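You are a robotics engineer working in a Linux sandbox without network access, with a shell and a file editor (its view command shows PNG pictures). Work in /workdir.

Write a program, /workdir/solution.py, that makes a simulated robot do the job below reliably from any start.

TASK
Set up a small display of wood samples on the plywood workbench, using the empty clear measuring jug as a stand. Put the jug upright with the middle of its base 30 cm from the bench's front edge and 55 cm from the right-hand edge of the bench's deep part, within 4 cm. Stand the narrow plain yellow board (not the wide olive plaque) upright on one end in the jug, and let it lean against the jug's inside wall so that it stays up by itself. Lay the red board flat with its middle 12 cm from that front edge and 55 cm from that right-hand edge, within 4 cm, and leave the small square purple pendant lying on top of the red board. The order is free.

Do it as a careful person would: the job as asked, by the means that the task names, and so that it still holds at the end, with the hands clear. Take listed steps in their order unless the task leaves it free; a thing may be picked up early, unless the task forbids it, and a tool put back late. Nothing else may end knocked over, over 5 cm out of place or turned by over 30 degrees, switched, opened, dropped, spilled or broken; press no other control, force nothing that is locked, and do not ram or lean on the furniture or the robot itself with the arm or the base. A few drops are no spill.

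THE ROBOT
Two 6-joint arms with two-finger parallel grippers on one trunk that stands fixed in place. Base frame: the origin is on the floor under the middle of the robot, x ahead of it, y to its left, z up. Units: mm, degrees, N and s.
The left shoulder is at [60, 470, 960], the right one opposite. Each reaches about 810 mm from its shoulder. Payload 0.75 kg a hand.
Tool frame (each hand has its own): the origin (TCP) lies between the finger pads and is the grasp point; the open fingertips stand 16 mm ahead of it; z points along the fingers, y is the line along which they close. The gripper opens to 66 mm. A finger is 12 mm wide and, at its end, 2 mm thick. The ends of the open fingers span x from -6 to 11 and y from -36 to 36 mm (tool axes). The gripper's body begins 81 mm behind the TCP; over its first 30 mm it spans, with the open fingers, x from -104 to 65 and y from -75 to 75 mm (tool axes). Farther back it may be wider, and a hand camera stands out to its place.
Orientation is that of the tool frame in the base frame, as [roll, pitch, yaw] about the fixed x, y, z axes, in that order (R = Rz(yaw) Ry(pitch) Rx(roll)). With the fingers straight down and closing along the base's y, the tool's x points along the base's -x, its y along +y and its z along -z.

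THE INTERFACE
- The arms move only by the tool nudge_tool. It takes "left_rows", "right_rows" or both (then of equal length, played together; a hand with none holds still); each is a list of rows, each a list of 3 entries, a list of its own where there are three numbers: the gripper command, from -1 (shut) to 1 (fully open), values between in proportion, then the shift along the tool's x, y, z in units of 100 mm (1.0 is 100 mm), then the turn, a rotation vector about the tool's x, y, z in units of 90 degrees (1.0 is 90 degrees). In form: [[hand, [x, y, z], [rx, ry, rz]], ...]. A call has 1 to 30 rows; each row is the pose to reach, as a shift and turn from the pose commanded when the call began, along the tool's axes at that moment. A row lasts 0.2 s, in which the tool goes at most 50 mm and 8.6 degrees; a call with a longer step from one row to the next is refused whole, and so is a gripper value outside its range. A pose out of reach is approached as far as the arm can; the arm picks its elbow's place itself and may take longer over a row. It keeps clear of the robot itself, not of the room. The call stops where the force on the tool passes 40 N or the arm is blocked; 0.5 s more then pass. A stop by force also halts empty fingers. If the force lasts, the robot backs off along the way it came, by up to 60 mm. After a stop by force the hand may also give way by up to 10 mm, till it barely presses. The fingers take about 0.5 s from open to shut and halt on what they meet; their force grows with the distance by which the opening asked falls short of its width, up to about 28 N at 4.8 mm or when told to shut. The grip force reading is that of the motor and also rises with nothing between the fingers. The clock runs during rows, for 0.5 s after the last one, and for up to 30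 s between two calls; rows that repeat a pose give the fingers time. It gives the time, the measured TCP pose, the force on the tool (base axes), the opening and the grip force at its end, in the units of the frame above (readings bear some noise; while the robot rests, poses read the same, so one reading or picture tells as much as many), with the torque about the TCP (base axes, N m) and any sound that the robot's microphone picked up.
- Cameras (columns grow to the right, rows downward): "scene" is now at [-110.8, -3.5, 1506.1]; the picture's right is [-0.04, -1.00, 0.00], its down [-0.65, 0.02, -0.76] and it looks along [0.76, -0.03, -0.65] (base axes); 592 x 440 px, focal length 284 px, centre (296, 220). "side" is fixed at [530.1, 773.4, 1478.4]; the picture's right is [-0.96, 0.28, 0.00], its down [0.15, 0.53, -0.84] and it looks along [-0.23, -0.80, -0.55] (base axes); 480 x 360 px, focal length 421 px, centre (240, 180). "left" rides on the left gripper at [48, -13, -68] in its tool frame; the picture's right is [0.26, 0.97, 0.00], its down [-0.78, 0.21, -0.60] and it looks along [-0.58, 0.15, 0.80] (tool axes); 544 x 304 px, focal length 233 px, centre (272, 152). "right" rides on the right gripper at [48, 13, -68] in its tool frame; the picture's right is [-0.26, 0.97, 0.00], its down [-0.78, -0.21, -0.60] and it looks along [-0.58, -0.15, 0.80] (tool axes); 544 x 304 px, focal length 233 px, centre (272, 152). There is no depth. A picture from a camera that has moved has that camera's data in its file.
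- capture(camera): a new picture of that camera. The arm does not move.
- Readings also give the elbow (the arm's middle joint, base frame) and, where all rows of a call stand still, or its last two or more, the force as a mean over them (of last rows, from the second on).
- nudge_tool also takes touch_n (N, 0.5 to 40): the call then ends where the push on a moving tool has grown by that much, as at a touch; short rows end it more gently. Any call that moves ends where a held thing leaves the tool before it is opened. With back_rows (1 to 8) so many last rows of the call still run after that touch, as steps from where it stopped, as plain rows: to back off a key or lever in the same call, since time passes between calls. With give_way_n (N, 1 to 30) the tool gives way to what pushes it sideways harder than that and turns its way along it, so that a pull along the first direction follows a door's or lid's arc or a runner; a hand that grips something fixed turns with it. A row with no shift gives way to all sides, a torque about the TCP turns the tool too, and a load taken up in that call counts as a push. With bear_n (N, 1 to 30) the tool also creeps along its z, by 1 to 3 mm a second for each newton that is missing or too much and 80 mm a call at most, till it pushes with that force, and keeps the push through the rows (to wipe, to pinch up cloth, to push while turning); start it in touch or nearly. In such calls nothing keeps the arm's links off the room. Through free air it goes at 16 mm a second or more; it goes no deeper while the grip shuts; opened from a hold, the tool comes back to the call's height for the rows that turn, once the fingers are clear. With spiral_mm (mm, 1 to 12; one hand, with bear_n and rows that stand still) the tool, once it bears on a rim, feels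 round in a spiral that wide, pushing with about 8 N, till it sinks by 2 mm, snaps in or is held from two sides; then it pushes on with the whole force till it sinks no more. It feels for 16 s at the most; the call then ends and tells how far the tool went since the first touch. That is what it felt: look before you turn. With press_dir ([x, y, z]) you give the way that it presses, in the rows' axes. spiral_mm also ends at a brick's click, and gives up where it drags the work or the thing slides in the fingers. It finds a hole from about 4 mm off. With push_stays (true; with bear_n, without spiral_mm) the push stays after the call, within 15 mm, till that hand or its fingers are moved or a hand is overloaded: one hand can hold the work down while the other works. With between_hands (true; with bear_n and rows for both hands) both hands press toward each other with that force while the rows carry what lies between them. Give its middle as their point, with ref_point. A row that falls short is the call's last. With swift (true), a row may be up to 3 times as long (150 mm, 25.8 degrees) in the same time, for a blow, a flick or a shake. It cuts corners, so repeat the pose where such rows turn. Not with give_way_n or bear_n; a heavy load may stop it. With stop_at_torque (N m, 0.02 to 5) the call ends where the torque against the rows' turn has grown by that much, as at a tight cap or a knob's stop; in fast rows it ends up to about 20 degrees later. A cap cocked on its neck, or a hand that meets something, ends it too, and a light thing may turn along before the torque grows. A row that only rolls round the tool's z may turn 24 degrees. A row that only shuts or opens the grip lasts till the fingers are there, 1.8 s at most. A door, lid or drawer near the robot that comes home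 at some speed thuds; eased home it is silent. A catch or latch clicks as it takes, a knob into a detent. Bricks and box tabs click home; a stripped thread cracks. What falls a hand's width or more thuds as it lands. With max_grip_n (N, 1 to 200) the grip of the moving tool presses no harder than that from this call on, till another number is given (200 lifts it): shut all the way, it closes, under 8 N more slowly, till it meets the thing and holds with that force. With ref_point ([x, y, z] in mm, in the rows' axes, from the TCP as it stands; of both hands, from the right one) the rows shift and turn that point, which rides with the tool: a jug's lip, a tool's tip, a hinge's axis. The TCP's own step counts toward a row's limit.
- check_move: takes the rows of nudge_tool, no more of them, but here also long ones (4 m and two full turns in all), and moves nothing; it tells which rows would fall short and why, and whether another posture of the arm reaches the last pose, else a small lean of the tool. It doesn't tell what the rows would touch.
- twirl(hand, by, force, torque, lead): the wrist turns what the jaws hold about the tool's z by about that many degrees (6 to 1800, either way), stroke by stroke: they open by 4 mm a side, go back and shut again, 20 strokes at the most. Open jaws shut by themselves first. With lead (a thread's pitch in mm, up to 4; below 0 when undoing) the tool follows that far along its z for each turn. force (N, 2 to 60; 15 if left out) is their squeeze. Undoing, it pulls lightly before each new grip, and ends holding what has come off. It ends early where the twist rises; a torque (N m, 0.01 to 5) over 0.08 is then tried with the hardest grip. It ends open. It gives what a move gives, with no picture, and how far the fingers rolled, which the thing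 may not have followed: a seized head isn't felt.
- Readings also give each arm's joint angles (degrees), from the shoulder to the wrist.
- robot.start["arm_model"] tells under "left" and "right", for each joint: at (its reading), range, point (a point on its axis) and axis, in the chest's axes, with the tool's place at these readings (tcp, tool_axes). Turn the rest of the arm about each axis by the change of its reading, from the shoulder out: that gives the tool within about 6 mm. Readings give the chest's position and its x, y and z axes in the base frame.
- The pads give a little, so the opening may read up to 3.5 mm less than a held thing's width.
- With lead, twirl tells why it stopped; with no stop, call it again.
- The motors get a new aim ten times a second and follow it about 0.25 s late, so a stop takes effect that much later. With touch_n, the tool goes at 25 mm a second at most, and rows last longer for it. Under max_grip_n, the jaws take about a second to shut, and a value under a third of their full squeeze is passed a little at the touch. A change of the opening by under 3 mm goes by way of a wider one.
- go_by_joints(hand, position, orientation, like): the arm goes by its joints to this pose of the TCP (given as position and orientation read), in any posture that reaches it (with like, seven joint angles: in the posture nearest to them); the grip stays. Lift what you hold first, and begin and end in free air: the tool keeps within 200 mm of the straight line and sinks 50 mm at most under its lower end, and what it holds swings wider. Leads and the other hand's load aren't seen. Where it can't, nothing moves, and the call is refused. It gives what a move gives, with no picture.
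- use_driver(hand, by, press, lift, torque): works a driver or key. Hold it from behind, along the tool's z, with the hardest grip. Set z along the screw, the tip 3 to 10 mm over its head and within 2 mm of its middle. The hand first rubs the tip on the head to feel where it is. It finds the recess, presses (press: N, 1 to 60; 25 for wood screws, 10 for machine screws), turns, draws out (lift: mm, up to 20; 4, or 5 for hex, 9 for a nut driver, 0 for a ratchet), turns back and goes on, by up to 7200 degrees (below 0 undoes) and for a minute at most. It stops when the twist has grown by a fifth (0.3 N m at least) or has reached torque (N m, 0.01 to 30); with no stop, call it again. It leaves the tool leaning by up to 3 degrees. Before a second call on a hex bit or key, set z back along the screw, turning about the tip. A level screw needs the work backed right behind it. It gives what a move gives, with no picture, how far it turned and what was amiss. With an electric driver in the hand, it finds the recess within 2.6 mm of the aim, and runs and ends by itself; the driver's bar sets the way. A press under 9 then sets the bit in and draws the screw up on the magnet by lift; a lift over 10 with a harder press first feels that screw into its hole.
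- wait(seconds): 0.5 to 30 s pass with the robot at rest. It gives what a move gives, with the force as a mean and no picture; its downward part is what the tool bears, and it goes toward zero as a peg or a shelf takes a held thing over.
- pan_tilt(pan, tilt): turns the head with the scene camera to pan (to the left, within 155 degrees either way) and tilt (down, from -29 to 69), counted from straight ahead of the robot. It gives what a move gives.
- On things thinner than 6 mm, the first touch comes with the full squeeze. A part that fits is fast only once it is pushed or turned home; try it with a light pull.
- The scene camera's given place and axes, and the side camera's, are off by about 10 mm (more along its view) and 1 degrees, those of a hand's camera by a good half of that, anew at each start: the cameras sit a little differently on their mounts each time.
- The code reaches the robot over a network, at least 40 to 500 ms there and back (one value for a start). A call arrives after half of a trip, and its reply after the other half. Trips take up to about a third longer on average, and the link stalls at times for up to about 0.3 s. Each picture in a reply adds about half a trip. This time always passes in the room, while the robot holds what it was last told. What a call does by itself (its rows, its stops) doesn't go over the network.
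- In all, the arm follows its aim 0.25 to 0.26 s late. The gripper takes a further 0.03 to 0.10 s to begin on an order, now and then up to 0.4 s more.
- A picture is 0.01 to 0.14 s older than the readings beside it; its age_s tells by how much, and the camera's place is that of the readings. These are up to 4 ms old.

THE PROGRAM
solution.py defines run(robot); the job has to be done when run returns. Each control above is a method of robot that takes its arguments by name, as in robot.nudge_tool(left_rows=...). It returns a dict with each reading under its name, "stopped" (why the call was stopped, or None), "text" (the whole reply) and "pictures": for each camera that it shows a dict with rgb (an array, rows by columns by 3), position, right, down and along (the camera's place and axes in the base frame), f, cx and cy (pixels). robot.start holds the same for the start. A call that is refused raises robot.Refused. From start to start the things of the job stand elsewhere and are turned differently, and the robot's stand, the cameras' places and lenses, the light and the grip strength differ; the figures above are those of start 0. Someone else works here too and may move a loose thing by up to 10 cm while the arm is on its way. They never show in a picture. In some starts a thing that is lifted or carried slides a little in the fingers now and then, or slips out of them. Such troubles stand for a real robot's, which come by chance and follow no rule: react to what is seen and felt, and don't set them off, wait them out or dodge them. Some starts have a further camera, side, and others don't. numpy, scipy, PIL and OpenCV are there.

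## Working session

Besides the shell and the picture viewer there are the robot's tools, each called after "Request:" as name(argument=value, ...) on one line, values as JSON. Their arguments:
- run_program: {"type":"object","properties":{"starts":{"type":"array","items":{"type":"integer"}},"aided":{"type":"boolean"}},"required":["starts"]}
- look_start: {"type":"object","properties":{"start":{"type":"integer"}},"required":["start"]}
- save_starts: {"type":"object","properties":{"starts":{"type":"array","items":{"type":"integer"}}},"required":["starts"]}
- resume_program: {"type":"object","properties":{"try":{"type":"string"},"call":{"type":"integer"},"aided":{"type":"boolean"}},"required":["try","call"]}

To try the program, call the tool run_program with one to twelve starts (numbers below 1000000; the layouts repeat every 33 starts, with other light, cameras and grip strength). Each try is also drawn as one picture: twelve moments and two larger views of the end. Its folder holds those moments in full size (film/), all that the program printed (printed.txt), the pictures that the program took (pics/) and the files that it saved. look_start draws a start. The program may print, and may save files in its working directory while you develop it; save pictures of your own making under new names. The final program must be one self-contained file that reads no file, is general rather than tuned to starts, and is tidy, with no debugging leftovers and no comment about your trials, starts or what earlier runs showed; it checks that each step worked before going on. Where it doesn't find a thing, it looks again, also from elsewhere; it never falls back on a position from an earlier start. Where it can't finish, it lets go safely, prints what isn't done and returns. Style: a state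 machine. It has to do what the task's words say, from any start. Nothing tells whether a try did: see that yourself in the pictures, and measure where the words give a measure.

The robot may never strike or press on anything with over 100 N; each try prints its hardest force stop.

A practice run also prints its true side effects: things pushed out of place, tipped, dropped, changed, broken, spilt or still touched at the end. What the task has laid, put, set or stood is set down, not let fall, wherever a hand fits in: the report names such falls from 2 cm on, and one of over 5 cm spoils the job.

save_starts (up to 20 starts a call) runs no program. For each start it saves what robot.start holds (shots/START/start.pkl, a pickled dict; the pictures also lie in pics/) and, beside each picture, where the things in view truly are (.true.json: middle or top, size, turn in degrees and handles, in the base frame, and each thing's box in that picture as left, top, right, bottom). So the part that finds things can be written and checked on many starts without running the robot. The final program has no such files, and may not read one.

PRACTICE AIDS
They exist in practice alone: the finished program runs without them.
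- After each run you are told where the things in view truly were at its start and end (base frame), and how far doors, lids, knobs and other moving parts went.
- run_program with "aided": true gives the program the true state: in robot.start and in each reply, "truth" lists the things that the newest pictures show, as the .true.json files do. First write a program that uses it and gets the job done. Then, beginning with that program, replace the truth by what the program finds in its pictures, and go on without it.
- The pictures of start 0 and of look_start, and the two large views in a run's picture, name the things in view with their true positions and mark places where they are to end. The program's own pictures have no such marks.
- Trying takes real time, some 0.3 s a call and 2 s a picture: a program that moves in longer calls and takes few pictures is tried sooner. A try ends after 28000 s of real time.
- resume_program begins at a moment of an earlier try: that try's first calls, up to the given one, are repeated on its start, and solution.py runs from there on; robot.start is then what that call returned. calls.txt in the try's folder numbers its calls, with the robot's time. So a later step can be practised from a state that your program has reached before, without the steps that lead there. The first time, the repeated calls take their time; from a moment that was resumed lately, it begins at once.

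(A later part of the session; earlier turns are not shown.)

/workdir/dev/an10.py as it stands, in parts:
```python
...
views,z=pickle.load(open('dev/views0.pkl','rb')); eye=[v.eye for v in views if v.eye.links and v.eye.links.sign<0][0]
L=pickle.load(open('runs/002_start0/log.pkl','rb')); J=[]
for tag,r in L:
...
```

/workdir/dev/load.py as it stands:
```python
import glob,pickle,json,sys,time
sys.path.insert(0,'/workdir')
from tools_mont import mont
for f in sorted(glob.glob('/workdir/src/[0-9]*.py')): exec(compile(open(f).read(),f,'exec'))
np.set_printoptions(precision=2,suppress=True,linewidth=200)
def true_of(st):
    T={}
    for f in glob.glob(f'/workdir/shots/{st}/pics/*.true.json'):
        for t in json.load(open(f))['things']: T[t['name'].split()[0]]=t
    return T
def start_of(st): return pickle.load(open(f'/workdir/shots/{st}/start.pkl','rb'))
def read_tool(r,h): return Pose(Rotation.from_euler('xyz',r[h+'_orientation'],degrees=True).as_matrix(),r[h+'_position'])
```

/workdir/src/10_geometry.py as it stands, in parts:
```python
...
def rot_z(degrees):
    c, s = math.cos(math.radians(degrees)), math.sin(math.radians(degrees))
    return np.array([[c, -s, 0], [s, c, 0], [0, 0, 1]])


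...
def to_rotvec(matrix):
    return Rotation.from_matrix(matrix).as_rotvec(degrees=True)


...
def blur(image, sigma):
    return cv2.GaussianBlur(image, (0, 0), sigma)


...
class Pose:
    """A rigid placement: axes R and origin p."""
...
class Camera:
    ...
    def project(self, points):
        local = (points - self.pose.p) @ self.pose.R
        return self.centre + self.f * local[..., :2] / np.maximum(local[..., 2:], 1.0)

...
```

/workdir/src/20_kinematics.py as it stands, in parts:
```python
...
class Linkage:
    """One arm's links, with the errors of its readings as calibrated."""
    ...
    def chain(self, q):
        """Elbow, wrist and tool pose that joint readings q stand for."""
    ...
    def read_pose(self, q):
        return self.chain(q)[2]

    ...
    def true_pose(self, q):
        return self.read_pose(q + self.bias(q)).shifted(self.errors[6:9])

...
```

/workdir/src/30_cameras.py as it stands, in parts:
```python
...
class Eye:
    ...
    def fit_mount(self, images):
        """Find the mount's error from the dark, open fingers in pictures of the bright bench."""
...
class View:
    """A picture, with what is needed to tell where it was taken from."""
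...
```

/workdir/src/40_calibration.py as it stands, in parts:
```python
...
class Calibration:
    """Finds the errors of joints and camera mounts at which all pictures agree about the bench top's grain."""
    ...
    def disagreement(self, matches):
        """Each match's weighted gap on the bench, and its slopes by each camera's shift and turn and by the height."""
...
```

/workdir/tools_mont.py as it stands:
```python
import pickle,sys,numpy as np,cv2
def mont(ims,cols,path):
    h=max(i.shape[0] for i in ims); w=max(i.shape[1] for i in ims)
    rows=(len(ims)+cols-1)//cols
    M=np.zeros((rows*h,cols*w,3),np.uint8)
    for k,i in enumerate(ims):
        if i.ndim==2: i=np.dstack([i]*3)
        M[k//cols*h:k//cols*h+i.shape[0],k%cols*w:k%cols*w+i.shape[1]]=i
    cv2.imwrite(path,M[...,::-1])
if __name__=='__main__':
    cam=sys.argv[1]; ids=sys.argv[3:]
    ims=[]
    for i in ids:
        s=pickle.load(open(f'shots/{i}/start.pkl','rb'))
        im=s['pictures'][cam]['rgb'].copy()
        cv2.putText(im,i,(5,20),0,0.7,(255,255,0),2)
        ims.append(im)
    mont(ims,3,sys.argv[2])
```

```bash
cd /workdir; cat > src/60_arm.py <<'EOF'

# ---------------------------------------------------------------- moving an arm

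HOME = np.array([0.0, -19, 91, 0, 108, 0])
BRISK, GENTLE, SLOW = (30.0, 6.0), (16.0, 3.5), (7.0, 2.0)      # mm and degrees a row


class Setback(Exception):
    """A step did not work; the state machine frees the hands, looks again and decides anew."""


class Arm:
    """Leads one soft arm along paths of joint readings, making up for the friction in its joints."""

    def __init__(self, name, rig):
        self.name, self.rig = name, rig
        start = rig.robot.start
        self.links = Linkage(start["arm_model"][name], np.round(start["chest position"], -1))
        read = Pose(Rotation.from_euler("xyz", start[name + "_orientation"], degrees=True).as_matrix(),
                    start[name + "_position"])
        self.eye = Eye(start["pictures"][name], self.links, read)
        self.aim = self.q                       # the joint angles last commanded
        self.grip = 1.0
        self.load = None                        # the thing in the hand

    @property
    def q(self):
        return np.array(self.rig.readings[self.name + "_joint angles"], float)[JOINTS]

    @property
    def opening(self):
        return self.rig.readings[self.name + "_width"]

    @property
    def pose(self):
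        return self.links.true_pose(self.q)

    def friction(self, q):
        """Middle and half width of the band in which each joint comes to rest about its command."""
        out = np.linalg.norm((self.links.chain(q)[1] - self.links.shoulder)[:2]) / 500
        rising = np.array([-0.2, 0.45 * out, -0.25, -0.3, -0.3, -0.45])
        falling = np.array([0.2, 0.4 + 2.4 * out, 0.9, 0.3, 0.3, 0.3])
        return (rising + falling) / 2, (falling - rising) / 2

    def divide(self, path, pace):
        """The path cut into steps no longer than the pace."""
        steps = []
        for a, b in zip(path, path[1:]):
            poses = [self.links.read_pose(a + share * (b - a)) for share in np.linspace(0, 1, 5)]
            longest = max((np.array(p.gap(n)) / pace).max() for p, n in zip(poses, poses[1:]))
            count = max(1, math.ceil(4 * longest))
            steps += [a + (b - a) * k / count for k in range(1, count + 1)]
        return steps

    def send(self, aims, **options):
        """Command these joint angles, a row each."""
        while aims:
            part, aims = aims[:30], aims[30:]
            base = self.links.read_pose(self.aim).inv()
            moves = [base @ self.links.read_pose(q) for q in part]
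            rows = [[self.grip, (move.p / 100).tolist(), (to_rotvec(move.R) / 90).tolist()] for move in moves]
            stopped = self.rig.call("nudge_tool", **{self.name + "_rows": rows}, **options)["stopped"]
            if stopped:
                self.aim = self.q - self.friction(self.q)[0]
                raise Setback(f"the {self.name} arm was stopped: {stopped}")
            self.aim = part[-1]

    def follow(self, path, pace, trust=0.6):
        """Go through these joint readings; up to trust degrees of the present lag are put down to the load."""
        before = self.q
        middle, half = self.friction(before)
        way = np.clip((middle - before + self.aim) / half, -1, 1)
        extra = np.clip(before - self.aim - middle + way * half, -trust, trust)
        aims = [self.aim]
        for q in self.divide([before] + list(path), pace):
            way, before = np.clip(way + (q - before) / 0.1, -1, 1), q
            middle, half = self.friction(q)
            aims.append(q - middle + way * half - extra)
        self.send(self.divide(aims, (45.0, 8.0)))

    def miss(self, q):
        return self.links.read_pose(self.q).gap(self.links.read_pose(q))

    def settle(self, q, within=1.5):
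        """Repeat the approach till the arm is at these readings."""
        for _ in range(4):
            distance, angle = self.miss(q)
            if distance < within and angle < 0.6 * within:
                break
            self.follow([q], SLOW, trust=2.5)

    def set_opening(self, opening):
        self.grip = 2 * opening / FULL_OPENING - 1
        self.send([self.aim])

    def go_home(self):
        """From free air to the rest posture, which also makes the commanded pose known again."""
        home = self.links.read_pose(HOME)
        self.rig.call("go_by_joints", hand=self.name, position=home.p.tolist(),
                      orientation=Rotation.from_matrix(home.R).as_euler("xyz", degrees=True).tolist(),
                      like=np.insert(HOME, 2, 0).tolist())
        self.aim = HOME

    def look(self):
        self.rig.call("wait", seconds=0.5)
        return View(self.rig.picture(self.name), self.eye, self.q, self.opening)


class Rig:
    """The robot: its latest readings, two arms and the head."""

    def __init__(self, robot):
        self.robot, self.readings = robot, robot.start
        self.arms = [Arm("left", self), Arm("right", self)]
        self.eye = Eye(robot.start["pictures"]["scene"])

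    def call(self, control, **arguments):
        try:
            self.readings = getattr(self.robot, control)(**arguments)
        except self.robot.Refused as refusal:
            raise Setback(f"{control} was refused: {refusal}") from refusal
        return self.readings

    def picture(self, camera):
        return self.robot.capture(camera=camera)["pictures"][camera]

    def turn_head(self, pan, tilt):
        self.call("pan_tilt", pan=float(pan), tilt=float(tilt))
        self.call("wait", seconds=0.5)

    def look(self):
        return View(self.picture("scene"), self.eye)
EOF
cat > dev/e3.py <<'EOF'
import pickle
SURVEY = np.array([[20, -5, 100, 55, 65, 20], [20, 30, 50, 50, 95, 120], [55, 40, 30, -15, 60, 150], [55, 35, 35, -30, 90, 100],
                   [45, 5, 80, 0, 85, 0], [60, 40, 35, -55, 95, -95], [30, 35, 35, 30, 90, -140], [35, -20, 115, -20, 35, -100]], float)
def run(robot):
    np.set_printoptions(precision=2,suppress=True,linewidth=200)
    rig=Rig(robot); out={'start':{k:v for k,v in robot.start.items()},'views':[]}
    for a in rig.arms: a.go_home(); print(a.q)
    def cap(c,arm=None):
        r=robot.capture(camera=c); out['views'].append((c,r['pictures'][c],None if arm is None else arm.q,r.get('truth')))
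    rig.turn_head(-3,50); cap('scene')
    for a in rig.arms:
        for q in SURVEY:
            a.follow([q],BRISK); print(a.name,a.q-q,np.array(a.miss(q)),rig.readings['time']); rig.call('wait',seconds=0.5); cap(a.name,a)
        a.follow([HOME],BRISK)
    cap('scene')
    pickle.dump(out,open('log.pkl','wb'))
EOF
python - <<'EOF'
exec(open('dev/load.py').read())
exec(open('dev/e3.py').read())
S=start_of(0); lk=Linkage(S['arm_model']['right'],np.array([0,0,960.]))
B=np.array([[x,y,z] for x in(-104,65) for y in(-75,75) for z in(-81,-111)]+[[0,36,16],[0,-36,16]])
P=[HOME,*SURVEY,HOME]
for a,b in zip(P,P[1:]):
    W=np.array([lk.read_pose(a+s*(b-a))(B) for s in np.linspace(0,1,30)]); print(b,W[...,2].min().round(),W[...,1].max().round(),W[...,0].max().round())
EOF
cat src/[0-9]*.py dev/e3.py > solution.py
```

```text
[ 20.  -5. 100.  55.  65.  20.] 1088.0 -159.0 501.0
[ 20.  30.  50.  50.  95. 120.] 1071.0 -136.0 588.0
[ 55.  40.  30. -15.  60. 150.] 1063.0 87.0 588.0
[ 55.  35.  35. -30.  90. 100.] 1078.0 87.0 520.0
[45.  5. 80.  0. 85.  0.] 1067.0 36.0 522.0
[ 60.  40.  35. -55.  95. -95.] 1059.0 61.0 502.0
[  30.   35.   35.   30.   90. -140.] 1042.0 61.0 567.0
[  35.  -20.  115.  -20.   35. -100.] 1068.0 -64.0 567.0
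[  0. -19.  91.   0. 108.   0.] 1068.0 -172.0 464.0
```

```bash
cd /workdir; python - <<'EOF'
s=open('dev/e3.py').read()
a=s.index('SURVEY'); b=s.index('def run')
s=s[:a]+'''SURVEY = np.array([[20, -7, 100, 55, 65, 20], [20, 28, 50, 50, 95, 120], [55, 38, 30, -15, 60, 150], [55, 32, 35, -30, 90, 100],
                   [45, 2, 80, 0, 85, 0], [60, 37, 35, -55, 95, -95], [35, -22, 115, -20, 35, -100], [30, 31, 35, 30, 90, -140]], float)
'''+s[b:]
open('dev/e3.py','w').write(s)
exec(open('dev/load.py').read())
exec(s)
S=start_of(0); lk=Linkage(S['arm_model']['right'],np.array([0,0,960.]))
B=np.array([[x,y,z] for x in(-104,65) for y in(-75,75) for z in(-81,-111)]+[[0,36,16],[0,-36,16]])
P=[HOME,*SURVEY,HOME]
for a,b in zip(P,P[1:]):
    W=np.array([lk.read_pose(a+s*(b-a))(B) for s in np.linspace(0,1,30)]); print(b,W[...,2].min().round(),W[...,1].max().round(),W[...,0].max().round())
EOF
cat src/[0-9]*.py dev/e3.py > solution.py
```

```text
[ 20.  -7. 100.  55.  65.  20.] 1097.0 -162.0 492.0
[ 20.  28.  50.  50.  95. 120.] 1089.0 -138.0 580.0
[ 55.  38.  30. -15.  60. 150.] 1083.0 81.0 580.0
[ 55.  32.  35. -30.  90. 100.] 1101.0 81.0 516.0
[45.  2. 80.  0. 85.  0.] 1089.0 25.0 513.0
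[ 60.  37.  35. -55.  95. -95.] 1083.0 54.0 498.0
[  35.  -22.  115.  -20.   35. -100.] 1077.0 54.0 512.0
[  30.   31.   35.   30.   90. -140.] 1077.0 -70.0 550.0
[  0. -19.  91.   0. 108.   0.] 1116.0 -70.0 571.0
```

Request:
run_program(starts=[0,3], aided=true)

```text
start 0: the program ran to its end; ended at 94 s after 58 calls; force stops 0; side effects: none; picture: runs/004_start0/film.png
truly, at the start (base frame, mm): measuring jug middle [480.0, 256.0, 962.0], turned -90.0 degrees; workbench top [590.0, 263.0, 900.0], turned -90.0 degrees; yellow hardwood offcut middle [343.0, 71.0, 909.0], turned 56.0 degrees; red hardwood offcut middle [350.0, -268.0, 908.0], turned -154.0 degrees; purple pendant blank middle [349.0, 345.0, 904.0], turned -126.0 degrees
truly, at the end (base frame, mm): measuring jug middle [480.0, 256.0, 962.0], turned -90.0 degrees; workbench top [590.0, 263.0, 900.0], turned -90.0 degrees; yellow hardwood offcut middle [343.0, 71.0, 909.0], turned 56.0 degrees; red hardwood offcut middle [350.0, -268.0, 908.0], turned -154.0 degrees; purple pendant blank middle [349.0, 345.0, 904.0], turned -126.0 degrees; blue six-sided coaster middle [565.0, 630.0, 905.0], turned -75.0 degrees
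truly, parts that move: blue scale tare button slides from 0 (shut) to 2 (open) mm: -0 at the start, -0 to -0 on the way, -0 at the end
[  0.2 -17.7  90.8   0.  108.2   0.1]
[  0.  -19.1  90.8   0.1 108.2   0.1]
left [-0.1 -0.4  0.4 -0.3  0.1  0.2] [2.59 0.32] 8.0
left [ 0.1  0.1  0.  -0.3  0.2 -0.1] [1.82 0.44] 13.0
left [ 0.1  0.1  0.1 -0.1 -0.3  0.6] [1.77 0.47] 17.1
left [ 0.   0.3 -0.4  0.1  0.6 -0.3] [1.63 0.58] 21.2
left [-0.1 -0.4  0.5 -0.2 -0.2  0.1] [2.19 0.3 ] 26.6
left [-0.1  0.1 -0.8  0.4  0.5 -0.5] [2.04 0.47] 32.6
left [ 0.   0.  -0.3 -0.2  0.5 -0.2] [1.57 0.42] 36.2
left [-0.2 -0.4  0.5  0.  -0.4 -0.7] [2.38 0.64] 40.5
right [ 0.  -0.1 -0.3 -0.6  0.3  0.4] [1.38 0.44] 52.0
right [ 0.  -0.3  0.5 -0.1 -0.3 -0.1] [0.45 0.2 ] 57.1
right [-0.3  0.4 -0.8  0.8  0.4 -0.2] [1.45 0.62] 61.1
right [ 0.4  0.5 -0.6 -0.3  0.3  0.2] [3.54 0.16] 65.1
right [-0.1 -0.2  0.2  0.1  0.1 -0.1] [1.44 0.13] 70.6
right [-0.1  0.6 -1.5  0.3  0.7 -0.9] [0.92 0.45] 76.9
right [ 0.4 -0.1  0.5 -0.5  0.5  0.1] [4.96 0.97] 80.5
right [-0.5 -0.2  0.   0.2 -0.4 -0.1] [5.23 0.83] 84.7

start 3: the program ran to its end; ended at 100 s after 58 calls; force stops 0; side effects: none; picture: runs/004_start3/film.png
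truly, at the start (base frame, mm): measuring jug middle [530.0, 106.0, 962.0], turned -90.0 degrees; workbench top [640.0, 112.0, 900.0], turned -90.0 degrees; yellow hardwood offcut middle [483.0, -214.0, 909.0], turned 0.0 degrees; red hardwood offcut middle [370.0, -364.0, 908.0], turned 29.0 degrees; purple pendant blank middle [406.0, 269.0, 904.0], turned -109.0 degrees; blue six-sided coaster middle [615.0, 480.0, 905.0], turned -75.0 degrees
truly, at the end (base frame, mm): measuring jug middle [530.0, 106.0, 962.0], turned -90.0 degrees; workbench top [640.0, 112.0, 900.0], turned -90.0 degrees; yellow hardwood offcut middle [483.0, -214.0, 909.0], turned 0.0 degrees; red hardwood offcut middle [370.0, -364.0, 908.0], turned 29.0 degrees; purple pendant blank middle [406.0, 269.0, 904.0], turned -109.0 degrees; blue six-sided coaster middle [615.0, 480.0, 905.0], turned -75.0 degrees; round amber coaster middle [605.0, 685.0, 905.0], turned -20.0 degrees
truly, parts that move: blue scale tare button slides from 0 (shut) to 2 (open) mm: -0 at the start, -0 to -0 on the way, -0 at the end; pink scale power button slides from 0 (shut) to 2 (open) mm: -0 at the start, -0 to -0 on the way, -0 at the end
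[  0.  -19.2  91.    0.  108.2   0.1]
[  0.3 -17.5  90.9   0.  108.2   0. ]
left [ 0.   0.1  0.3 -0.2  0.   0. ] [3.24 0.45] 8.6
left [ 0.2  0.2 -0.4 -0.4  0.2  0.3] [1.1  0.44] 14.0
left [ 0.  -0.3  0.7  0.2 -0.4  0.4] [1.18 0.47] 18.5
left [-0.1  0.1 -0.5  0.3  0.2 -0.1] [1.28 0.33] 22.9
left [ 0.   0.   0.4  0.1 -0.2  0. ] [2.29 0.22] 28.9
left [ 0.  -0.3  0.2  0.1  0.1  0. ] [1.88 0.14] 35.5
left [ 0.1  0.3 -0.1 -0.2  0.3  0. ] [2.01 0.52] 39.4
left [-0.1 -0.7  1.1 -0.3 -0.5 -0.1] [2.18 0.43] 43.9
right [ 0.1 -0.5  0.6 -0.6  0.   0.4] [3.82 0.6 ] 56.1
right [-0.2  0.3 -0.4  0.   0.1  0.3] [2.4  0.37] 61.5
right [-0.1  0.1 -0.5  0.6  0.3  0. ] [1.47 0.6 ] 65.9
right [ 0.2  0.5 -0.7 -0.2  0.2 -0.4] [2.2  0.48] 70.3
right [ 0.1 -0.4  0.7  0.1 -0.2  0.2] [2.71 0.19] 75.9
right [-0.1 -0.1 -0.3  0.1  0.2 -0.3] [2.43 0.14] 82.4
right [ 0.   0.2 -0.2  0.1  0.5 -0.5] [1.19 0.65] 86.3
right [ 0.  -0.2  0.  -0.3 -0.3  0. ] [2.14 0.57] 91.0
```

```bash
cd /workdir; sed -i 's/; print(a.name,a.q-q,np.array(a.miss(q)),rig.readings\[.time.\])//; s/; print(a.q)//' dev/e3.py; cat src/[0-9]*.py dev/e3.py > solution.py; tail -15 solution.py
```

```text
SURVEY = np.array([[20, -7, 100, 55, 65, 20], [20, 28, 50, 50, 95, 120], [55, 38, 30, -15, 60, 150], [55, 32, 35, -30, 90, 100],
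                   [45, 2, 80, 0, 85, 0], [60, 37, 35, -55, 95, -95], [35, -22, 115, -20, 35, -100], [30, 31, 35, 30, 90, -140]], float)
def run(robot):
    np.set_printoptions(precision=2,suppress=True,linewidth=200)
    rig=Rig(robot); out={'start':{k:v for k,v in robot.start.items()},'views':[]}
    for a in rig.arms: a.go_home()
    def cap(c,arm=None):
        r=robot.capture(camera=c); out['views'].append((c,r['pictures'][c],None if arm is None else arm.q,r.get('truth')))
    rig.turn_head(-3,50); cap('scene')
    for a in rig.arms:
        for q in SURVEY:
            a.follow([q],BRISK); rig.call('wait',seconds=0.5); cap(a.name,a)
        a.follow([HOME],BRISK)
    cap('scene')
    pickle.dump(out,open('log.pkl','wb'))
```

Request:
run_program(starts=[1,2,4,5,7,8,10,12,14,16,18,19], aided=true)

```text
start 1: the program ran to its end; ended at 108 s after 58 calls; force stops 0; side effects: none; picture: runs/005_start1/film.png
truly, at the start (base frame, mm): measuring jug middle [480.0, 156.0, 962.0], turned -90.0 degrees; workbench top [590.0, 163.0, 900.0], turned -90.0 degrees; yellow hardwood offcut middle [350.0, -115.0, 909.0], turned -179.0 degrees; red hardwood offcut middle [566.0, -252.0, 908.0], turned 47.0 degrees; purple pendant blank middle [382.0, 263.0, 904.0], turned 164.0 degrees; blue six-sided coaster middle [565.0, 530.0, 905.0], turned -75.0 degrees; round amber coaster middle [555.0, 735.0, 905.0], turned -20.0 degrees
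truly, at the end (base frame, mm): measuring jug middle [480.0, 156.0, 962.0], turned -90.0 degrees; workbench top [590.0, 163.0, 900.0], turned -90.0 degrees; yellow hardwood offcut middle [350.0, -115.0, 909.0], turned -179.0 degrees; red hardwood offcut middle [566.0, -252.0, 908.0], turned 47.0 degrees; purple pendant blank middle [382.0, 263.0, 904.0], turned 164.0 degrees; blue six-sided coaster middle [565.0, 530.0, 905.0], turned -75.0 degrees; round amber coaster middle [555.0, 735.0, 905.0], turned -20.0 degrees
truly, parts that move: blue scale tare button slides from 0 (shut) to 2 (open) mm: -0 at the start, -0 to -0 on the way, -0 at the end; pink scale power button slides from 0 (shut) to 2 (open) mm: -0 at the start, -0 to -0 on the way, -0 at the end

start 2: the program ran to its end; ended at 111 s after 58 calls; force stops 0; side effects: none; picture: runs/005_start2/film.png
truly, at the start (base frame, mm): measuring jug middle [480.0, 156.0, 962.0], turned -90.0 degrees; workbench top [590.0, 163.0, 900.0], turned -90.0 degrees; yellow hardwood offcut middle [584.0, -124.0, 909.0], turned -12.0 degrees; red hardwood offcut middle [390.0, -259.0, 908.0], turned -31.0 degrees; purple pendant blank middle [401.0, 321.0, 904.0], turned -100.0 degrees; blue six-sided coaster middle [565.0, 530.0, 905.0], turned -75.0 degrees; round amber coaster middle [555.0, 735.0, 905.0], turned -20.0 degrees
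truly, at the end (base frame, mm): measuring jug middle [480.0, 156.0, 962.0], turned -90.0 degrees; workbench top [590.0, 163.0, 900.0], turned -90.0 degrees; yellow hardwood offcut middle [584.0, -124.0, 909.0], turned -12.0 degrees; red hardwood offcut middle [390.0, -259.0, 908.0], turned -31.0 degrees; purple pendant blank middle [401.0, 321.0, 904.0], turned -100.0 degrees; blue six-sided coaster middle [565.0, 530.0, 905.0], turned -75.0 degrees; round amber coaster middle [555.0, 735.0, 905.0], turned -20.0 degrees
truly, parts that move: pink scale power button slides from 0 (shut) to 2 (open) mm: -0 at the start, -0 to -0 on the way, -0 at the end; blue scale tare button slides from 0 (shut) to 2 (open) mm: -0 at the start, -0 to -0 on the way, -0 at the end

start 4: the program ran to its end; ended at 109 s after 58 calls; force stops 0; side effects: none; picture: runs/005_start4/film.png
truly, at the start (base frame, mm): measuring jug middle [480.0, 56.0, 962.0], turned -90.0 degrees; workbench top [590.0, 63.0, 900.0], turned -90.0 degrees; yellow hardwood offcut middle [350.0, -156.0, 909.0], turned 122.0 degrees; red hardwood offcut middle [476.0, -332.0, 908.0], turned -151.0 degrees; purple pendant blank middle [408.0, 201.0, 904.0], turned 18.0 degrees; blue six-sided coaster middle [565.0, 430.0, 905.0], turned -75.0 degrees; round amber coaster middle [555.0, 635.0, 905.0], turned -20.0 degrees
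truly, at the end (base frame, mm): measuring jug middle [559.0, 36.0, 962.0], turned -84.0 degrees; workbench top [590.0, 63.0, 900.0], turned -90.0 degrees; yellow hardwood offcut middle [350.0, -156.0, 909.0], turned 122.0 degrees; red hardwood offcut middle [476.0, -332.0, 908.0], turned -151.0 degrees; purple pendant blank middle [408.0, 201.0, 904.0], turned 18.0 degrees; blue six-sided coaster middle [565.0, 430.0, 905.0], turned -75.0 degrees; round amber coaster middle [555.0, 635.0, 905.0], turned -20.0 degrees
truly, parts that move: blue scale tare button slides from 0 (shut) to 2 (open) mm: -0 at the start, -0 to -0 on the way, -0 at the end; pink scale power button slides from 0 (shut) to 2 (open) mm: -0 at the start, -0 to -0 on the way, -0 at the end

start 5: the program ran to its end; ended at 95 s after 58 calls; force stops 0; side effects: none; picture: runs/005_start5/film.png
truly, at the start (base frame, mm): measuring jug middle [480.0, 56.0, 962.0], turned -90.0 degrees; workbench top [590.0, 62.0, 900.0], turned -90.0 degrees; yellow hardwood offcut middle [377.0, -207.0, 909.0], turned 9.0 degrees; red hardwood offcut middle [540.0, -340.0, 908.0], turned -155.0 degrees; purple pendant blank middle [364.0, 247.0, 904.0], turned -148.0 degrees; blue six-sided coaster middle [565.0, 430.0, 905.0], turned -75.0 degrees; round amber coaster middle [555.0, 635.0, 905.0], turned -20.0 degrees
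truly, at the end (base frame, mm): measuring jug middle [480.0, 56.0, 962.0], turned -90.0 degrees; workbench top [590.0, 62.0, 900.0], turned -90.0 degrees; yellow hardwood offcut middle [377.0, -207.0, 909.0], turned 9.0 degrees; red hardwood offcut middle [540.0, -340.0, 908.0], turned -155.0 degrees; purple pendant blank middle [364.0, 247.0, 904.0], turned -148.0 degrees; blue six-sided coaster middle [565.0, 430.0, 905.0], turned -75.0 degrees; round amber coaster middle [555.0, 635.0, 905.0], turned -20.0 degrees
truly, parts that move: blue scale tare button slides from 0 (shut) to 2 (open) mm: -0 at the start, -0 to -0 on the way, -0 at the end; pink scale power button slides from 0 (shut) to 2 (open) mm: -0 at the start, -0 to -0 on the way, -0 at the end

start 7: the program ran to its end; ended at 111 s after 58 calls; force stops 0; side effects: none; picture: runs/005_start7/film.png
truly, at the start (base frame, mm): measuring jug middle [480.0, 256.0, 962.0], turned -90.0 degrees; workbench top [590.0, 263.0, 900.0], turned -90.0 degrees; yellow hardwood offcut middle [594.0, 39.0, 909.0], turned 6.0 degrees; red hardwood offcut middle [366.0, -247.0, 908.0], turned -37.0 degrees; purple pendant blank middle [370.0, 373.0, 904.0], turned 38.0 degrees; blue six-sided coaster middle [565.0, 630.0, 905.0], turned -75.0 degrees
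truly, at the end (base frame, mm): measuring jug middle [480.0, 256.0, 962.0], turned -90.0 degrees; workbench top [590.0, 263.0, 900.0], turned -90.0 degrees; yellow hardwood offcut middle [594.0, 39.0, 909.0], turned 6.0 degrees; red hardwood offcut middle [366.0, -247.0, 908.0], turned -37.0 degrees; purple pendant blank middle [370.0, 373.0, 904.0], turned 38.0 degrees; blue six-sided coaster middle [565.0, 630.0, 905.0], turned -75.0 degrees
truly, parts that move: blue scale tare button slides from 0 (shut) to 2 (open) mm: -0 at the start, -0 to -0 on the way, -0 at the end; pink scale power button slides from 0 (shut) to 2 (open) mm: -0 at the start, -0 to -0 on the way, -0 at the end

start 8: the program ran to its end; ended at 93 s after 58 calls; force stops 0; side effects: none; picture: runs/005_start8/film.png
truly, at the start (base frame, mm): measuring jug middle [530.0, 156.0, 962.0], turned -90.0 degrees; workbench top [640.0, 163.0, 900.0], turned -90.0 degrees; yellow hardwood offcut middle [481.0, -128.0, 909.0], turned 117.0 degrees; red hardwood offcut middle [564.0, -363.0, 908.0], turned -129.0 degrees; purple pendant blank middle [435.0, 345.0, 904.0], turned 141.0 degrees; blue six-sided coaster middle [615.0, 530.0, 905.0], turned -75.0 degrees
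truly, at the end (base frame, mm): measuring jug middle [530.0, 156.0, 962.0], turned -90.0 degrees; workbench top [640.0, 163.0, 900.0], turned -90.0 degrees; yellow hardwood offcut middle [481.0, -128.0, 909.0], turned 117.0 degrees; red hardwood offcut middle [564.0, -363.0, 908.0], turned -129.0 degrees; purple pendant blank middle [435.0, 345.0, 904.0], turned 141.0 degrees; blue six-sided coaster middle [615.0, 530.0, 905.0], turned -75.0 degrees
truly, parts that move: blue scale tare button slides from 0 (shut) to 2 (open) mm: -0 at the start, -0 to -0 on the way, -0 at the end; pink scale power button slides from 0 (shut) to 2 (open) mm: -0 at the start, -0 to -0 on the way, -0 at the end

start 10: the program ran to its end; ended at 95 s after 58 calls; force stops 0; side effects: none; picture: runs/005_start10/film.png
truly, at the start (base frame, mm): measuring jug middle [480.0, 56.0, 962.0], turned -90.0 degrees; workbench top [590.0, 62.0, 900.0], turned -90.0 degrees; yellow hardwood offcut middle [564.0, -246.0, 909.0], turned -83.0 degrees; red hardwood offcut middle [368.0, -236.0, 908.0], turned -58.0 degrees; purple pendant blank middle [322.0, 250.0, 904.0], turned 102.0 degrees; blue six-sided coaster middle [565.0, 430.0, 905.0], turned -75.0 degrees; round amber coaster middle [555.0, 635.0, 905.0], turned -20.0 degrees
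truly, at the end (base frame, mm): measuring jug middle [480.0, 56.0, 962.0], turned -90.0 degrees; workbench top [590.0, 62.0, 900.0], turned -90.0 degrees; yellow hardwood offcut middle [564.0, -246.0, 909.0], turned -83.0 degrees; red hardwood offcut middle [368.0, -236.0, 908.0], turned -58.0 degrees; purple pendant blank middle [322.0, 250.0, 904.0], turned 102.0 degrees; blue six-sided coaster middle [565.0, 430.0, 905.0], turned -75.0 degrees; round amber coaster middle [555.0, 635.0, 905.0], turned -20.0 degrees
truly, parts that move: blue scale tare button slides from 0 (shut) to 2 (open) mm: -0 at the start, -0 to -0 on the way, -0 at the end; pink scale power button slides from 0 (shut) to 2 (open) mm: -0 at the start, -0 to -0 on the way, -0 at the end

start 12: the program ran to its end; ended at 114 s after 58 calls; force stops 0; side effects: none; picture: runs/005_start12/film.png
truly, at the start (base frame, mm): measuring jug middle [480.0, 56.0, 962.0], turned -90.0 degrees; workbench top [590.0, 63.0, 900.0], turned -90.0 degrees; yellow hardwood offcut middle [354.0, -178.0, 909.0], turned -153.0 degrees; red hardwood offcut middle [415.0, -346.0, 908.0], turned -158.0 degrees; purple pendant blank middle [349.0, 186.0, 904.0], turned 47.0 degrees; blue six-sided coaster middle [565.0, 430.0, 905.0], turned -75.0 degrees; round amber coaster middle [555.0, 635.0, 905.0], turned -20.0 degrees
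truly, at the end (base frame, mm): measuring jug middle [480.0, 56.0, 962.0], turned -90.0 degrees; workbench top [590.0, 63.0, 900.0], turned -90.0 degrees; yellow hardwood offcut middle [354.0, -178.0, 909.0], turned -153.0 degrees; red hardwood offcut middle [415.0, -346.0, 908.0], turned -158.0 degrees; purple pendant blank middle [349.0, 186.0, 904.0], turned 47.0 degrees; blue six-sided coaster middle [565.0, 430.0, 905.0], turned -75.0 degrees; round amber coaster middle [555.0, 635.0, 905.0], turned -20.0 degrees
truly, parts that move: blue scale tare button slides from 0 (shut) to 2 (open) mm: -0 at the start, -0 to -0 on the way, -0 at the end; pink scale power button slides from 0 (shut) to 2 (open) mm: -0 at the start, -0 to -0 on the way, -0 at the end

start 14: the program ran to its end; ended at 95 s after 58 calls; force stops 0; side effects: none; picture: runs/005_start14/film.png
truly, at the start (base frame, mm): measuring jug middle [480.0, 56.0, 962.0], turned -90.0 degrees; workbench top [590.0, 63.0, 900.0], turned -90.0 degrees; yellow hardwood offcut middle [400.0, -146.0, 909.0], turned 84.0 degrees; red hardwood offcut middle [533.0, -359.0, 908.0], turned -158.0 degrees; purple pendant blank middle [286.0, 108.0, 904.0], turned -8.0 degrees; blue six-sided coaster middle [565.0, 430.0, 905.0], turned -75.0 degrees; round amber coaster middle [555.0, 635.0, 905.0], turned -20.0 degrees
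truly, at the end (base frame, mm): measuring jug middle [480.0, 56.0, 962.0], turned -90.0 degrees; workbench top [590.0, 63.0, 900.0], turned -90.0 degrees; yellow hardwood offcut middle [400.0, -146.0, 909.0], turned 84.0 degrees; red hardwood offcut middle [533.0, -359.0, 908.0], turned -158.0 degrees; purple pendant blank middle [286.0, 108.0, 904.0], turned -8.0 degrees; blue six-sided coaster middle [565.0, 430.0, 905.0], turned -75.0 degrees; round amber coaster middle [555.0, 635.0, 905.0], turned -20.0 degrees
truly, parts that move: blue scale tare button slides from 0 (shut) to 2 (open) mm: -0 at the start, -0 to -0 on the way, -0 at the end; pink scale power button slides from 0 (shut) to 2 (open) mm: -0 at the start, -0 to -0 on the way, -0 at the end

start 16: the program ran to its end; ended at 91 s after 58 calls; force stops 0; side effects: none; picture: runs/005_start16/film.png
truly, at the start (base frame, mm): measuring jug middle [530.0, 156.0, 962.0], turned -90.0 degrees; workbench top [640.0, 163.0, 900.0], turned -90.0 degrees; yellow hardwood offcut middle [402.0, -47.0, 909.0], turned 146.0 degrees; red hardwood offcut middle [498.0, -287.0, 908.0], turned 151.0 degrees; purple pendant blank middle [429.0, 301.0, 904.0], turned -130.0 degrees; blue six-sided coaster middle [615.0, 530.0, 905.0], turned -75.0 degrees
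truly, at the end (base frame, mm): measuring jug middle [530.0, 156.0, 962.0], turned -90.0 degrees; workbench top [640.0, 163.0, 900.0], turned -90.0 degrees; yellow hardwood offcut middle [402.0, -47.0, 909.0], turned 146.0 degrees; red hardwood offcut middle [498.0, -287.0, 908.0], turned 151.0 degrees; purple pendant blank middle [429.0, 301.0, 904.0], turned -130.0 degrees; blue six-sided coaster middle [615.0, 530.0, 905.0], turned -75.0 degrees
truly, parts that move: blue scale tare button slides from 0 (shut) to 2 (open) mm: -0 at the start, -0 to -0 on the way, -0 at the end; pink scale power button slides from 0 (shut) to 2 (open) mm: -0 at the start, -0 to -0 on the way, -0 at the end

start 18: the program ran to its end; ended at 102 s after 58 calls; force stops 0; side effects: none; picture: runs/005_start18/film.png
truly, at the start (base frame, mm): measuring jug middle [480.0, 56.0, 962.0], turned -90.0 degrees; workbench top [590.0, 62.0, 900.0], turned -90.0 degrees; yellow hardwood offcut middle [383.0, -156.0, 909.0], turned -118.0 degrees; red hardwood offcut middle [369.0, -384.0, 908.0], turned -141.0 degrees; purple pendant blank middle [391.0, 178.0, 904.0], turned -128.0 degrees; blue six-sided coaster middle [565.0, 430.0, 905.0], turned -75.0 degrees; round amber coaster middle [555.0, 635.0, 905.0], turned -20.0 degrees
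truly, at the end (base frame, mm): measuring jug middle [480.0, 56.0, 962.0], turned -90.0 degrees; workbench top [590.0, 62.0, 900.0], turned -90.0 degrees; yellow hardwood offcut middle [383.0, -156.0, 909.0], turned -118.0 degrees; red hardwood offcut middle [369.0, -384.0, 908.0], turned -141.0 degrees; purple pendant blank middle [391.0, 178.0, 904.0], turned -128.0 degrees; blue six-sided coaster middle [565.0, 430.0, 905.0], turned -75.0 degrees; round amber coaster middle [555.0, 635.0, 905.0], turned -20.0 degrees
truly, parts that move: blue scale tare button slides from 0 (shut) to 2 (open) mm: -0 at the start, -0 to -0 on the way, -0 at the end; pink scale power button slides from 0 (shut) to 2 (open) mm: -0 at the start, -0 to -0 on the way, -0 at the end

start 19: the program ran to its end; ended at 118 s after 58 calls; force stops 0; side effects: none; picture: runs/005_start19/film.png
truly, at the start (base frame, mm): measuring jug middle [480.0, 156.0, 962.0], turned -90.0 degrees; workbench top [590.0, 163.0, 900.0], turned -90.0 degrees; yellow hardwood offcut middle [425.0, -91.0, 909.0], turned 1.0 degrees; red hardwood offcut middle [411.0, -347.0, 908.0], turned -100.0 degrees; purple pendant blank middle [255.0, 263.0, 904.0], turned -36.0 degrees; blue six-sided coaster middle [565.0, 530.0, 905.0], turned -75.0 degrees; round amber coaster middle [555.0, 735.0, 905.0], turned -20.0 degrees
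truly, at the end (base frame, mm): measuring jug middle [480.0, 156.0, 962.0], turned -90.0 degrees; workbench top [590.0, 163.0, 900.0], turned -90.0 degrees; yellow hardwood offcut middle [425.0, -91.0, 909.0], turned 1.0 degrees; red hardwood offcut middle [411.0, -347.0, 908.0], turned -100.0 degrees; purple pendant blank middle [255.0, 263.0, 904.0], turned -36.0 degrees; blue six-sided coaster middle [565.0, 530.0, 905.0], turned -75.0 degrees; round amber coaster middle [555.0, 735.0, 905.0], turned -20.0 degrees
truly, parts that move: blue scale tare button slides from 0 (shut) to 2 (open) mm: -0 at the start, -0 to -0 on the way, -0 at the end; pink scale power button slides from 0 (shut) to 2 (open) mm: -0 at the start, -0 to -0 on the way, -0 at the end
```

```bash
cd /workdir; cat > src/35_bench.py <<'EOF'

# ---------------------------------------------------------------- the bench

class Bench:
    """The bench top. Its frame lies at the front right corner of the deep part: x to the back, y to the left."""

    def __init__(self, corner, turn):
        self.corner, self.turn, self.z = np.array(corner, float), turn, BENCH_HEIGHT

    @property
    def frame(self):
        return Pose(rot_z(self.turn), [*self.corner, self.z])

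    def spot(self, back, left):
        return self.frame([back, left, 0.0])

    def grid(self, cell, inset, depth, length):
        back, left = np.meshgrid(np.arange(inset, depth, cell), np.arange(inset, length, cell), indexing="ij")
        return self.frame(np.dstack([back, left, np.zeros_like(back)]))

    @classmethod
    def find(cls, view, z):
        """The two square edges at which bright wood ends, or None."""
        camera, cell = view.camera(), 3.0
        red, _, blue = np.moveaxis(view.smooth, -1, 0)
        usual = np.median(red[(red > 90) & (red > 1.1 * blue)])
        wood = np.clip((red / usual - 0.35) / 0.3, 0, 1) * np.clip((red / blue - 1.03) / 0.08, 0, 1)
        xs, ys = np.arange(100, 900, cell), np.arange(-900, 600, cell)
        flat = np.dstack(np.meshgrid(xs, ys, [z], indexing="ij"))

        def plan(turn):
            pixels = camera.project(flat.reshape(len(xs), 3, -1).transpose(0, 2, 1) @ rot_z(turn).T)
            return cv2.remap(wood, pixels.astype(np.float32), None, cv2.INTER_LINEAR)

        def edge(profile, places):
            """Where a long run of wood begins, and how clearly."""
            total = np.cumsum(profile)
            at = np.arange(4, len(profile) - 40)
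            score = (total[at + 4] - 2 * total[at] + total[at - 4]) / 4 * (total[at + 40] - total[at]) / 40
            return score.max(), places[at[score.argmax()]] + cell / 2

        middle = np.abs(ys) < 330
        fronts = [(*edge(plan(turn)[:, middle].mean(1), xs), turn) for turn in np.arange(-20, 20.1, 0.5)]
        clear, front, turn = max(fronts)
        clear_too, right = edge(plan(turn)[(xs > front + 20) & (xs < front + 260)].mean(0), ys)
        if min(clear, clear_too) < 0.3:
            return None
        bench = cls((rot_z(turn) @ [front, right, 0])[:2], turn)
        bench.z = z
        return bench
EOF
python - <<'EOF'
s=open('/workdir/src/35_bench.py').read()
s=s.replace('''        flat = np.dstack(np.meshgrid(xs, ys, [z], indexing="ij"))
''','''        flat = np.stack(np.broadcast_arrays(xs[:, None], ys, z), -1)
''').replace("flat.reshape(len(xs), 3, -1).transpose(0, 2, 1) @","flat @")
open('/workdir/src/35_bench.py','w').write(s)
EOF
cat > dev/bn.py <<'EOF'
exec(open('dev/load.py').read())
for st in range(20):
    S=start_of(st); w=true_of(st)['workbench']['top']; v=View(S['pictures']['scene'],Eye(S['pictures']['scene'])); t=time.time()
    b=Bench.find(v,900.); print(st,b and (b.spot(300,550)[:2]-[w[0]-60,w[1]-97.5],b.turn),round(time.time()-t,2))
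EOF
python dev/bn.py
cat > dev/cal.py <<'EOF'
exec(open('dev/load.py').read())
import os
os.makedirs('dev/cal',exist_ok=True)
for d in sorted(glob.glob('runs/00[45]_start*'))[int(sys.argv[1])::2]:
    st=int(d.split('start')[1]); L=pickle.load(open(d+'/log.pkl','rb')); S=L['start']; w=true_of(st)['workbench']['top']
    eyes={'scene':Eye(S['pictures']['scene'])}
    for h in ('left','right'): eyes[h]=Eye(S['pictures'][h],Linkage(S['arm_model'][h],np.array([0,0,960.])),read_tool(S,h))
    views=[View(p,eyes[c],q) for c,p,q,t in L['views']]; t=time.time()
    b=Bench.find(views[0],900.); e0=b.spot(300,550)[:2]-[w[0]-60,w[1]-97.5]
    ok=[eyes[h].fit_mount([v.rgb for v in views if v.eye is eyes[h]]) for h in ('left','right')]
    C=Calibration(views[:-1],b); r=C.run(); b=Bench.find(views[-1],b.z)
    print(st,ok,r,round(time.time()-t),np.array(C.counts),C.good.mean().round(2),round(b.z,1),np.median(abs(C.disagreement(C.matches)[0])).round(2),e0,b.spot(300,550)[:2]-[w[0]-60,w[1]-97.5],b.turn,
      '\n    ',eyes['left'].links.errors,eyes['right'].links.errors,flush=True)
    for v in views: v.smooth=None
    pickle.dump((views,b,[t for *_,t in L['views']]),open(f'dev/cal/{st}.pkl','wb'))
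EOF
rm dev/views1*.pkl; export OMP_NUM_THREADS=1; python dev/cal.py 0 > /tmp/c0 2>&1 & python dev/cal.py 1 > /tmp/c1 2>&1; wait; cat /tmp/c0 /tmp/c1
```

```text
0 (array([15.65,  2.55]), np.float64(1.0)) 1.57
1 (array([ -7.59, -18.11]), np.float64(-1.0)) 1.53
2 (array([-2.5,  9. ]), np.float64(0.0)) 1.42
3 (array([ 4.3, 11.1]), np.float64(0.5)) 1.32
4 (array([  8.64, -66.7 ]), np.float64(-0.5)) 1.28
5 (array([ 9.69, 15.71]), np.float64(0.5)) 1.33
6 (array([-16.68,  -8.05]), np.float64(1.0)) 1.47
7 (array([-9.85, -8.45]), np.float64(0.5)) 1.32
8 (array([ 0.08, 19.89]), np.float64(-1.0)) 1.52
9 (array([ 6.32, 11.32]), np.float64(-0.5)) 1.57
10 (array([ 3.9 , -8.34]), np.float64(0.5)) 1.52
11 (array([-1.92, -1.61]), np.float64(-0.5)) 1.55
12 (array([-1.41, -0.18]), np.float64(1.5)) 1.51
13 (array([1.77, 2.73]), np.float64(-1.0)) 1.48
14 (array([ 16.53, -19.47]), np.float64(1.0)) 1.54
15 (array([10.23, 16.29]), np.float64(-0.5)) 1.61
16 (array([4.5, 0. ]), np.float64(0.0)) 1.47
17 (array([ 6.5, -1. ]), np.float64(0.0)) 1.57
18 (array([  5.73, -13.36]), np.float64(-1.0)) 1.54
19 (array([ -8.5, -15. ]), np.float64(0.0)) 1.57
0 [np.True_, np.True_] True 23 [ 68  76 120 337  68  77 375  64  47  68 132 139  60 118 305 123  29] 0.96 899.4 0.14 [15.6   5.55] [-3.93  0.6 ] 0.5 
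     [-0.61  0.04 -0.32  1.16  1.05 -0.24  0.09  0.2  -0.13  0.09  0.04  0.06] [ 0.5   0.28 -0.22 -1.02 -0.07 -1.56 -0.02 -0.19  0.42  0.06 -0.01  0.08]
1 [np.True_, np.True_] True 20 [128  82 150 137  56 148 218  74  64  57 111 241  61 119 326  59  47] 0.97 899.8 0.15 [ -7.65 -21.11] [ 1.05 -4.63] -0.5 
     [-0.05  0.14 -0.53  1.11 -0.24  2.58 -0.04  1.28 -0.35 -0.01  0.01  0.1 ] [-0.71  0.04  0.05  1.22  0.37 -2.99  0.01 -1.38  0.48 -0.08  0.04  0.12]
12 [np.True_, np.True_] True 19 [121  72 161 299  66 133 290  91  50  72 168 156  66 124 308  95  46] 0.95 899.8 0.15 [ 1.59 -0.1 ] [-2.5 -2. ] 0.0 
     [-0.42  0.12 -0.5   1.39  1.15 -1.12  0.    0.34 -0.04  0.12  0.03  0.01] [ 0.66  0.03 -0.17 -2.11  0.85 -0.76 -0.08 -0.24  0.06  0.02  0.07  0.11]
16 [np.True_, np.True_] True 15 [ 76  66 132 228  51  80 269  39  40  59  66 164  61  72 288  75  40] 0.96 900.0 0.15 [1.5 3. ] [ 2.02 -8.08] -0.5 
     [ 0.84  0.08 -0.16 -1.18 -1.93  2.02 -0.08  1.07  0.04 -0.   -0.01 -0.01] [-0.4   0.06 -0.46  0.19  0.22 -2.76  0.21 -1.13 -0.07  0.04  0.05  0.07]
19 [np.True_, np.True_] True 21 [123  79 150 267  59 143 307  82  37  55 120 160  58  91 230  81  44] 0.96 899.6 0.15 [ -8.5 -18. ] [-9.07  1.55] 0.5 
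     [-0.83 -0.17  0.03  1.04  2.72 -0.25  0.32  1.32  0.13 -0.11  0.15  0.06] [ 0.97  0.04 -0.14 -1.27  0.41  2.2  -0.23 -1.24  0.17 -0.    0.11  0.05]
4 [np.True_, np.True_] True 21 [ 48  56 140 196  46 114 224  90  46  89  89 230  80  94 267  61  38] 0.94 900.4 0.16 [  4.84 -65.35] [-5.5 -2. ] 0.0 
     [ 0.83  0.22 -0.64 -2.82  2.24 -0.73 -0.03  0.82 -0.45 -0.01  0.02  0.09] [-0.3  -0.14 -0.12  1.69  0.78  5.88 -0.01 -0.96  0.38  0.03  0.07  0.13]
7 [np.True_, np.True_] True 21 [ 71  89 140 237  59 135 337  71  58  78 144 141  57 125 280  87  55] 0.98 899.7 0.14 [-12.88  -5.48] [-3.9 -2.4] 0.5 
     [-1.48 -0.23  0.23  2.49  0.99 -0.27  0.21  0.21  0.43 -0.03  0.07  0.02] [ 1.39  0.15 -0.17 -2.46 -1.61  1.54 -0.3  -0.3  -0.32 -0.05  0.06  0.01]
3 [np.True_, np.True_] True 21 [107  86 124 183  44 104 307  73  49  98 101 242  58 102 376  70  50] 0.97 899.8 0.14 [ 4.27 14.1 ] [-7.5 -3. ] 0.0 
     [ 0.56  0.24 -0.31 -0.8   1.42 -1.25 -0.07  1.23  0.23  0.03  0.07  0.15] [-0.43 -0.05 -0.15  0.76  2.77 -3.55  0.23 -1.19 -0.15  0.04  0.11  0.02]
10 [np.True_, np.True_] True 21 [111  79 185 228  60 147 208 107  66  72 165 202  57 142 225  72  36] 0.95 898.6 0.16 [ 3.9  -8.34] [-2.2  3.6] 0.5 
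     [ 0.64  0.54 -0.08 -3.66  1.97 -1.45 -0.01 -1.66  0.67 -0.01  0.07  0.29] [ 0.44 -0.04 -0.03 -0.3  -0.27  2.17 -0.03  1.68 -0.07  0.13  0.14  0.04]
14 [np.True_, np.True_] True 20 [ 69  69 199 138  42  91 160  83  47  57 135 227  75 109 322 102  35] 0.94 899.8 0.16 [ 19.47 -16.42] [ 3.19 -3.65] -0.5 
     [ 2.76  0.31 -0.46 -6.29 -3.62 -1.63 -0.49 -1.94 -0.5   0.12  0.03 -0.27] [-0.43  0.09 -0.29 -0.89  0.27 -0.93  0.49  1.76  0.66  0.13  0.08  0.03]
18 [np.True_, np.True_] True 18 [104  67 150 223  45  94 253  73  43  65 121 156  74 119 233  99  37] 0.91 900.1 0.18 [  2.73 -13.3 ] [-2.18  0.6 ] 0.5 
     [ 0.   -0.22 -0.35 -1.02  1.42 -1.    0.21  1.08 -0.51  0.04  0.11 -0.1 ] [ 0.76  0.09 -0.07 -0.76 -1.05  1.32 -0.23 -1.07  0.5  -0.04  0.03  0.1 ]
2 [np.True_, np.True_] True 21 [ 88  83 189 261  42 123 285  79  61  48  97 146  50 104 225  54  45] 0.95 899.0 0.16 [-4.82 10.42] [2.91 4.65] 0.5 
     [ 0.49  0.29 -0.45 -3.8   0.63  1.12  0.02  0.09 -0.31  0.09  0.07  0.14] [-0.07  0.21 -0.27  2.06 -2.61 -1.99  0.01 -0.15  0.72 -0.08  0.08  0.07]
5 [np.True_, np.True_] True 21 [129  74 180 104  57 130 164  97  63  71  96 280  77 109 368  87  34] 0.94 899.6 0.17 [ 9.67 18.71] [-2.23  6.6 ] 0.5 
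     [ 0.88  0.33 -0.22 -4.17  1.27 -0.99 -0.15  0.32 -0.29  0.04 -0.02  0.25] [-1.34 -0.1  -0.2   4.99 -0.45 -1.14  0.21 -0.25  0.36 -0.08  0.12  0.18]
8 [np.True_, np.True_] True 22 [106  69 150 193  40 114 260  72  43  69 115 208  69 113 305  84  42] 0.97 899.5 0.14 [ 0.08 19.89] [-1.5  0. ] 0.0 
     [ 0.66  0.25 -0.43 -2.08  0.57 -1.18 -0.08  0.27 -0.44  0.03 -0.01  0.02] [-0.17 -0.05 -0.04  0.49 -0.09 -2.69  0.06 -0.23  0.61 -0.02  0.17  0.11]
```

```bash
cd /workdir; cat >> dev/load.py <<'EOF'
def cal(st):
    views,b,T=pickle.load(open(f'/workdir/dev/cal/{st}.pkl','rb'))
    for v in views: v.smooth=blur(v.rgb.astype(np.float32),.7)+2
    return views,b,[{t['name'].split()[0]:t for t in tt} for tt in T]
STS=[0,1,2,3,4,5,7,8,10,12,14,16,18,19]
EOF
cat > dev/z.py <<'EOF'
exec(open('dev/load.py').read())
ims=[]
for st in (4,14):
    V,b,T=cal(st); v=V[0]; red,_,blue=np.moveaxis(v.smooth,-1,0); usual = np.median(red[(red > 90) & (red > 1.1 * blue)])
    wood = np.clip((red / usual - 0.35) / 0.3, 0, 1) * np.clip((red / blue - 1.03) / 0.08, 0, 1)
    ims+=[v.rgb,(wood*255).astype(np.uint8)]
mont(ims,2,'v/a.png')
EOF
python dev/z.py
```

```text
(no output)
```

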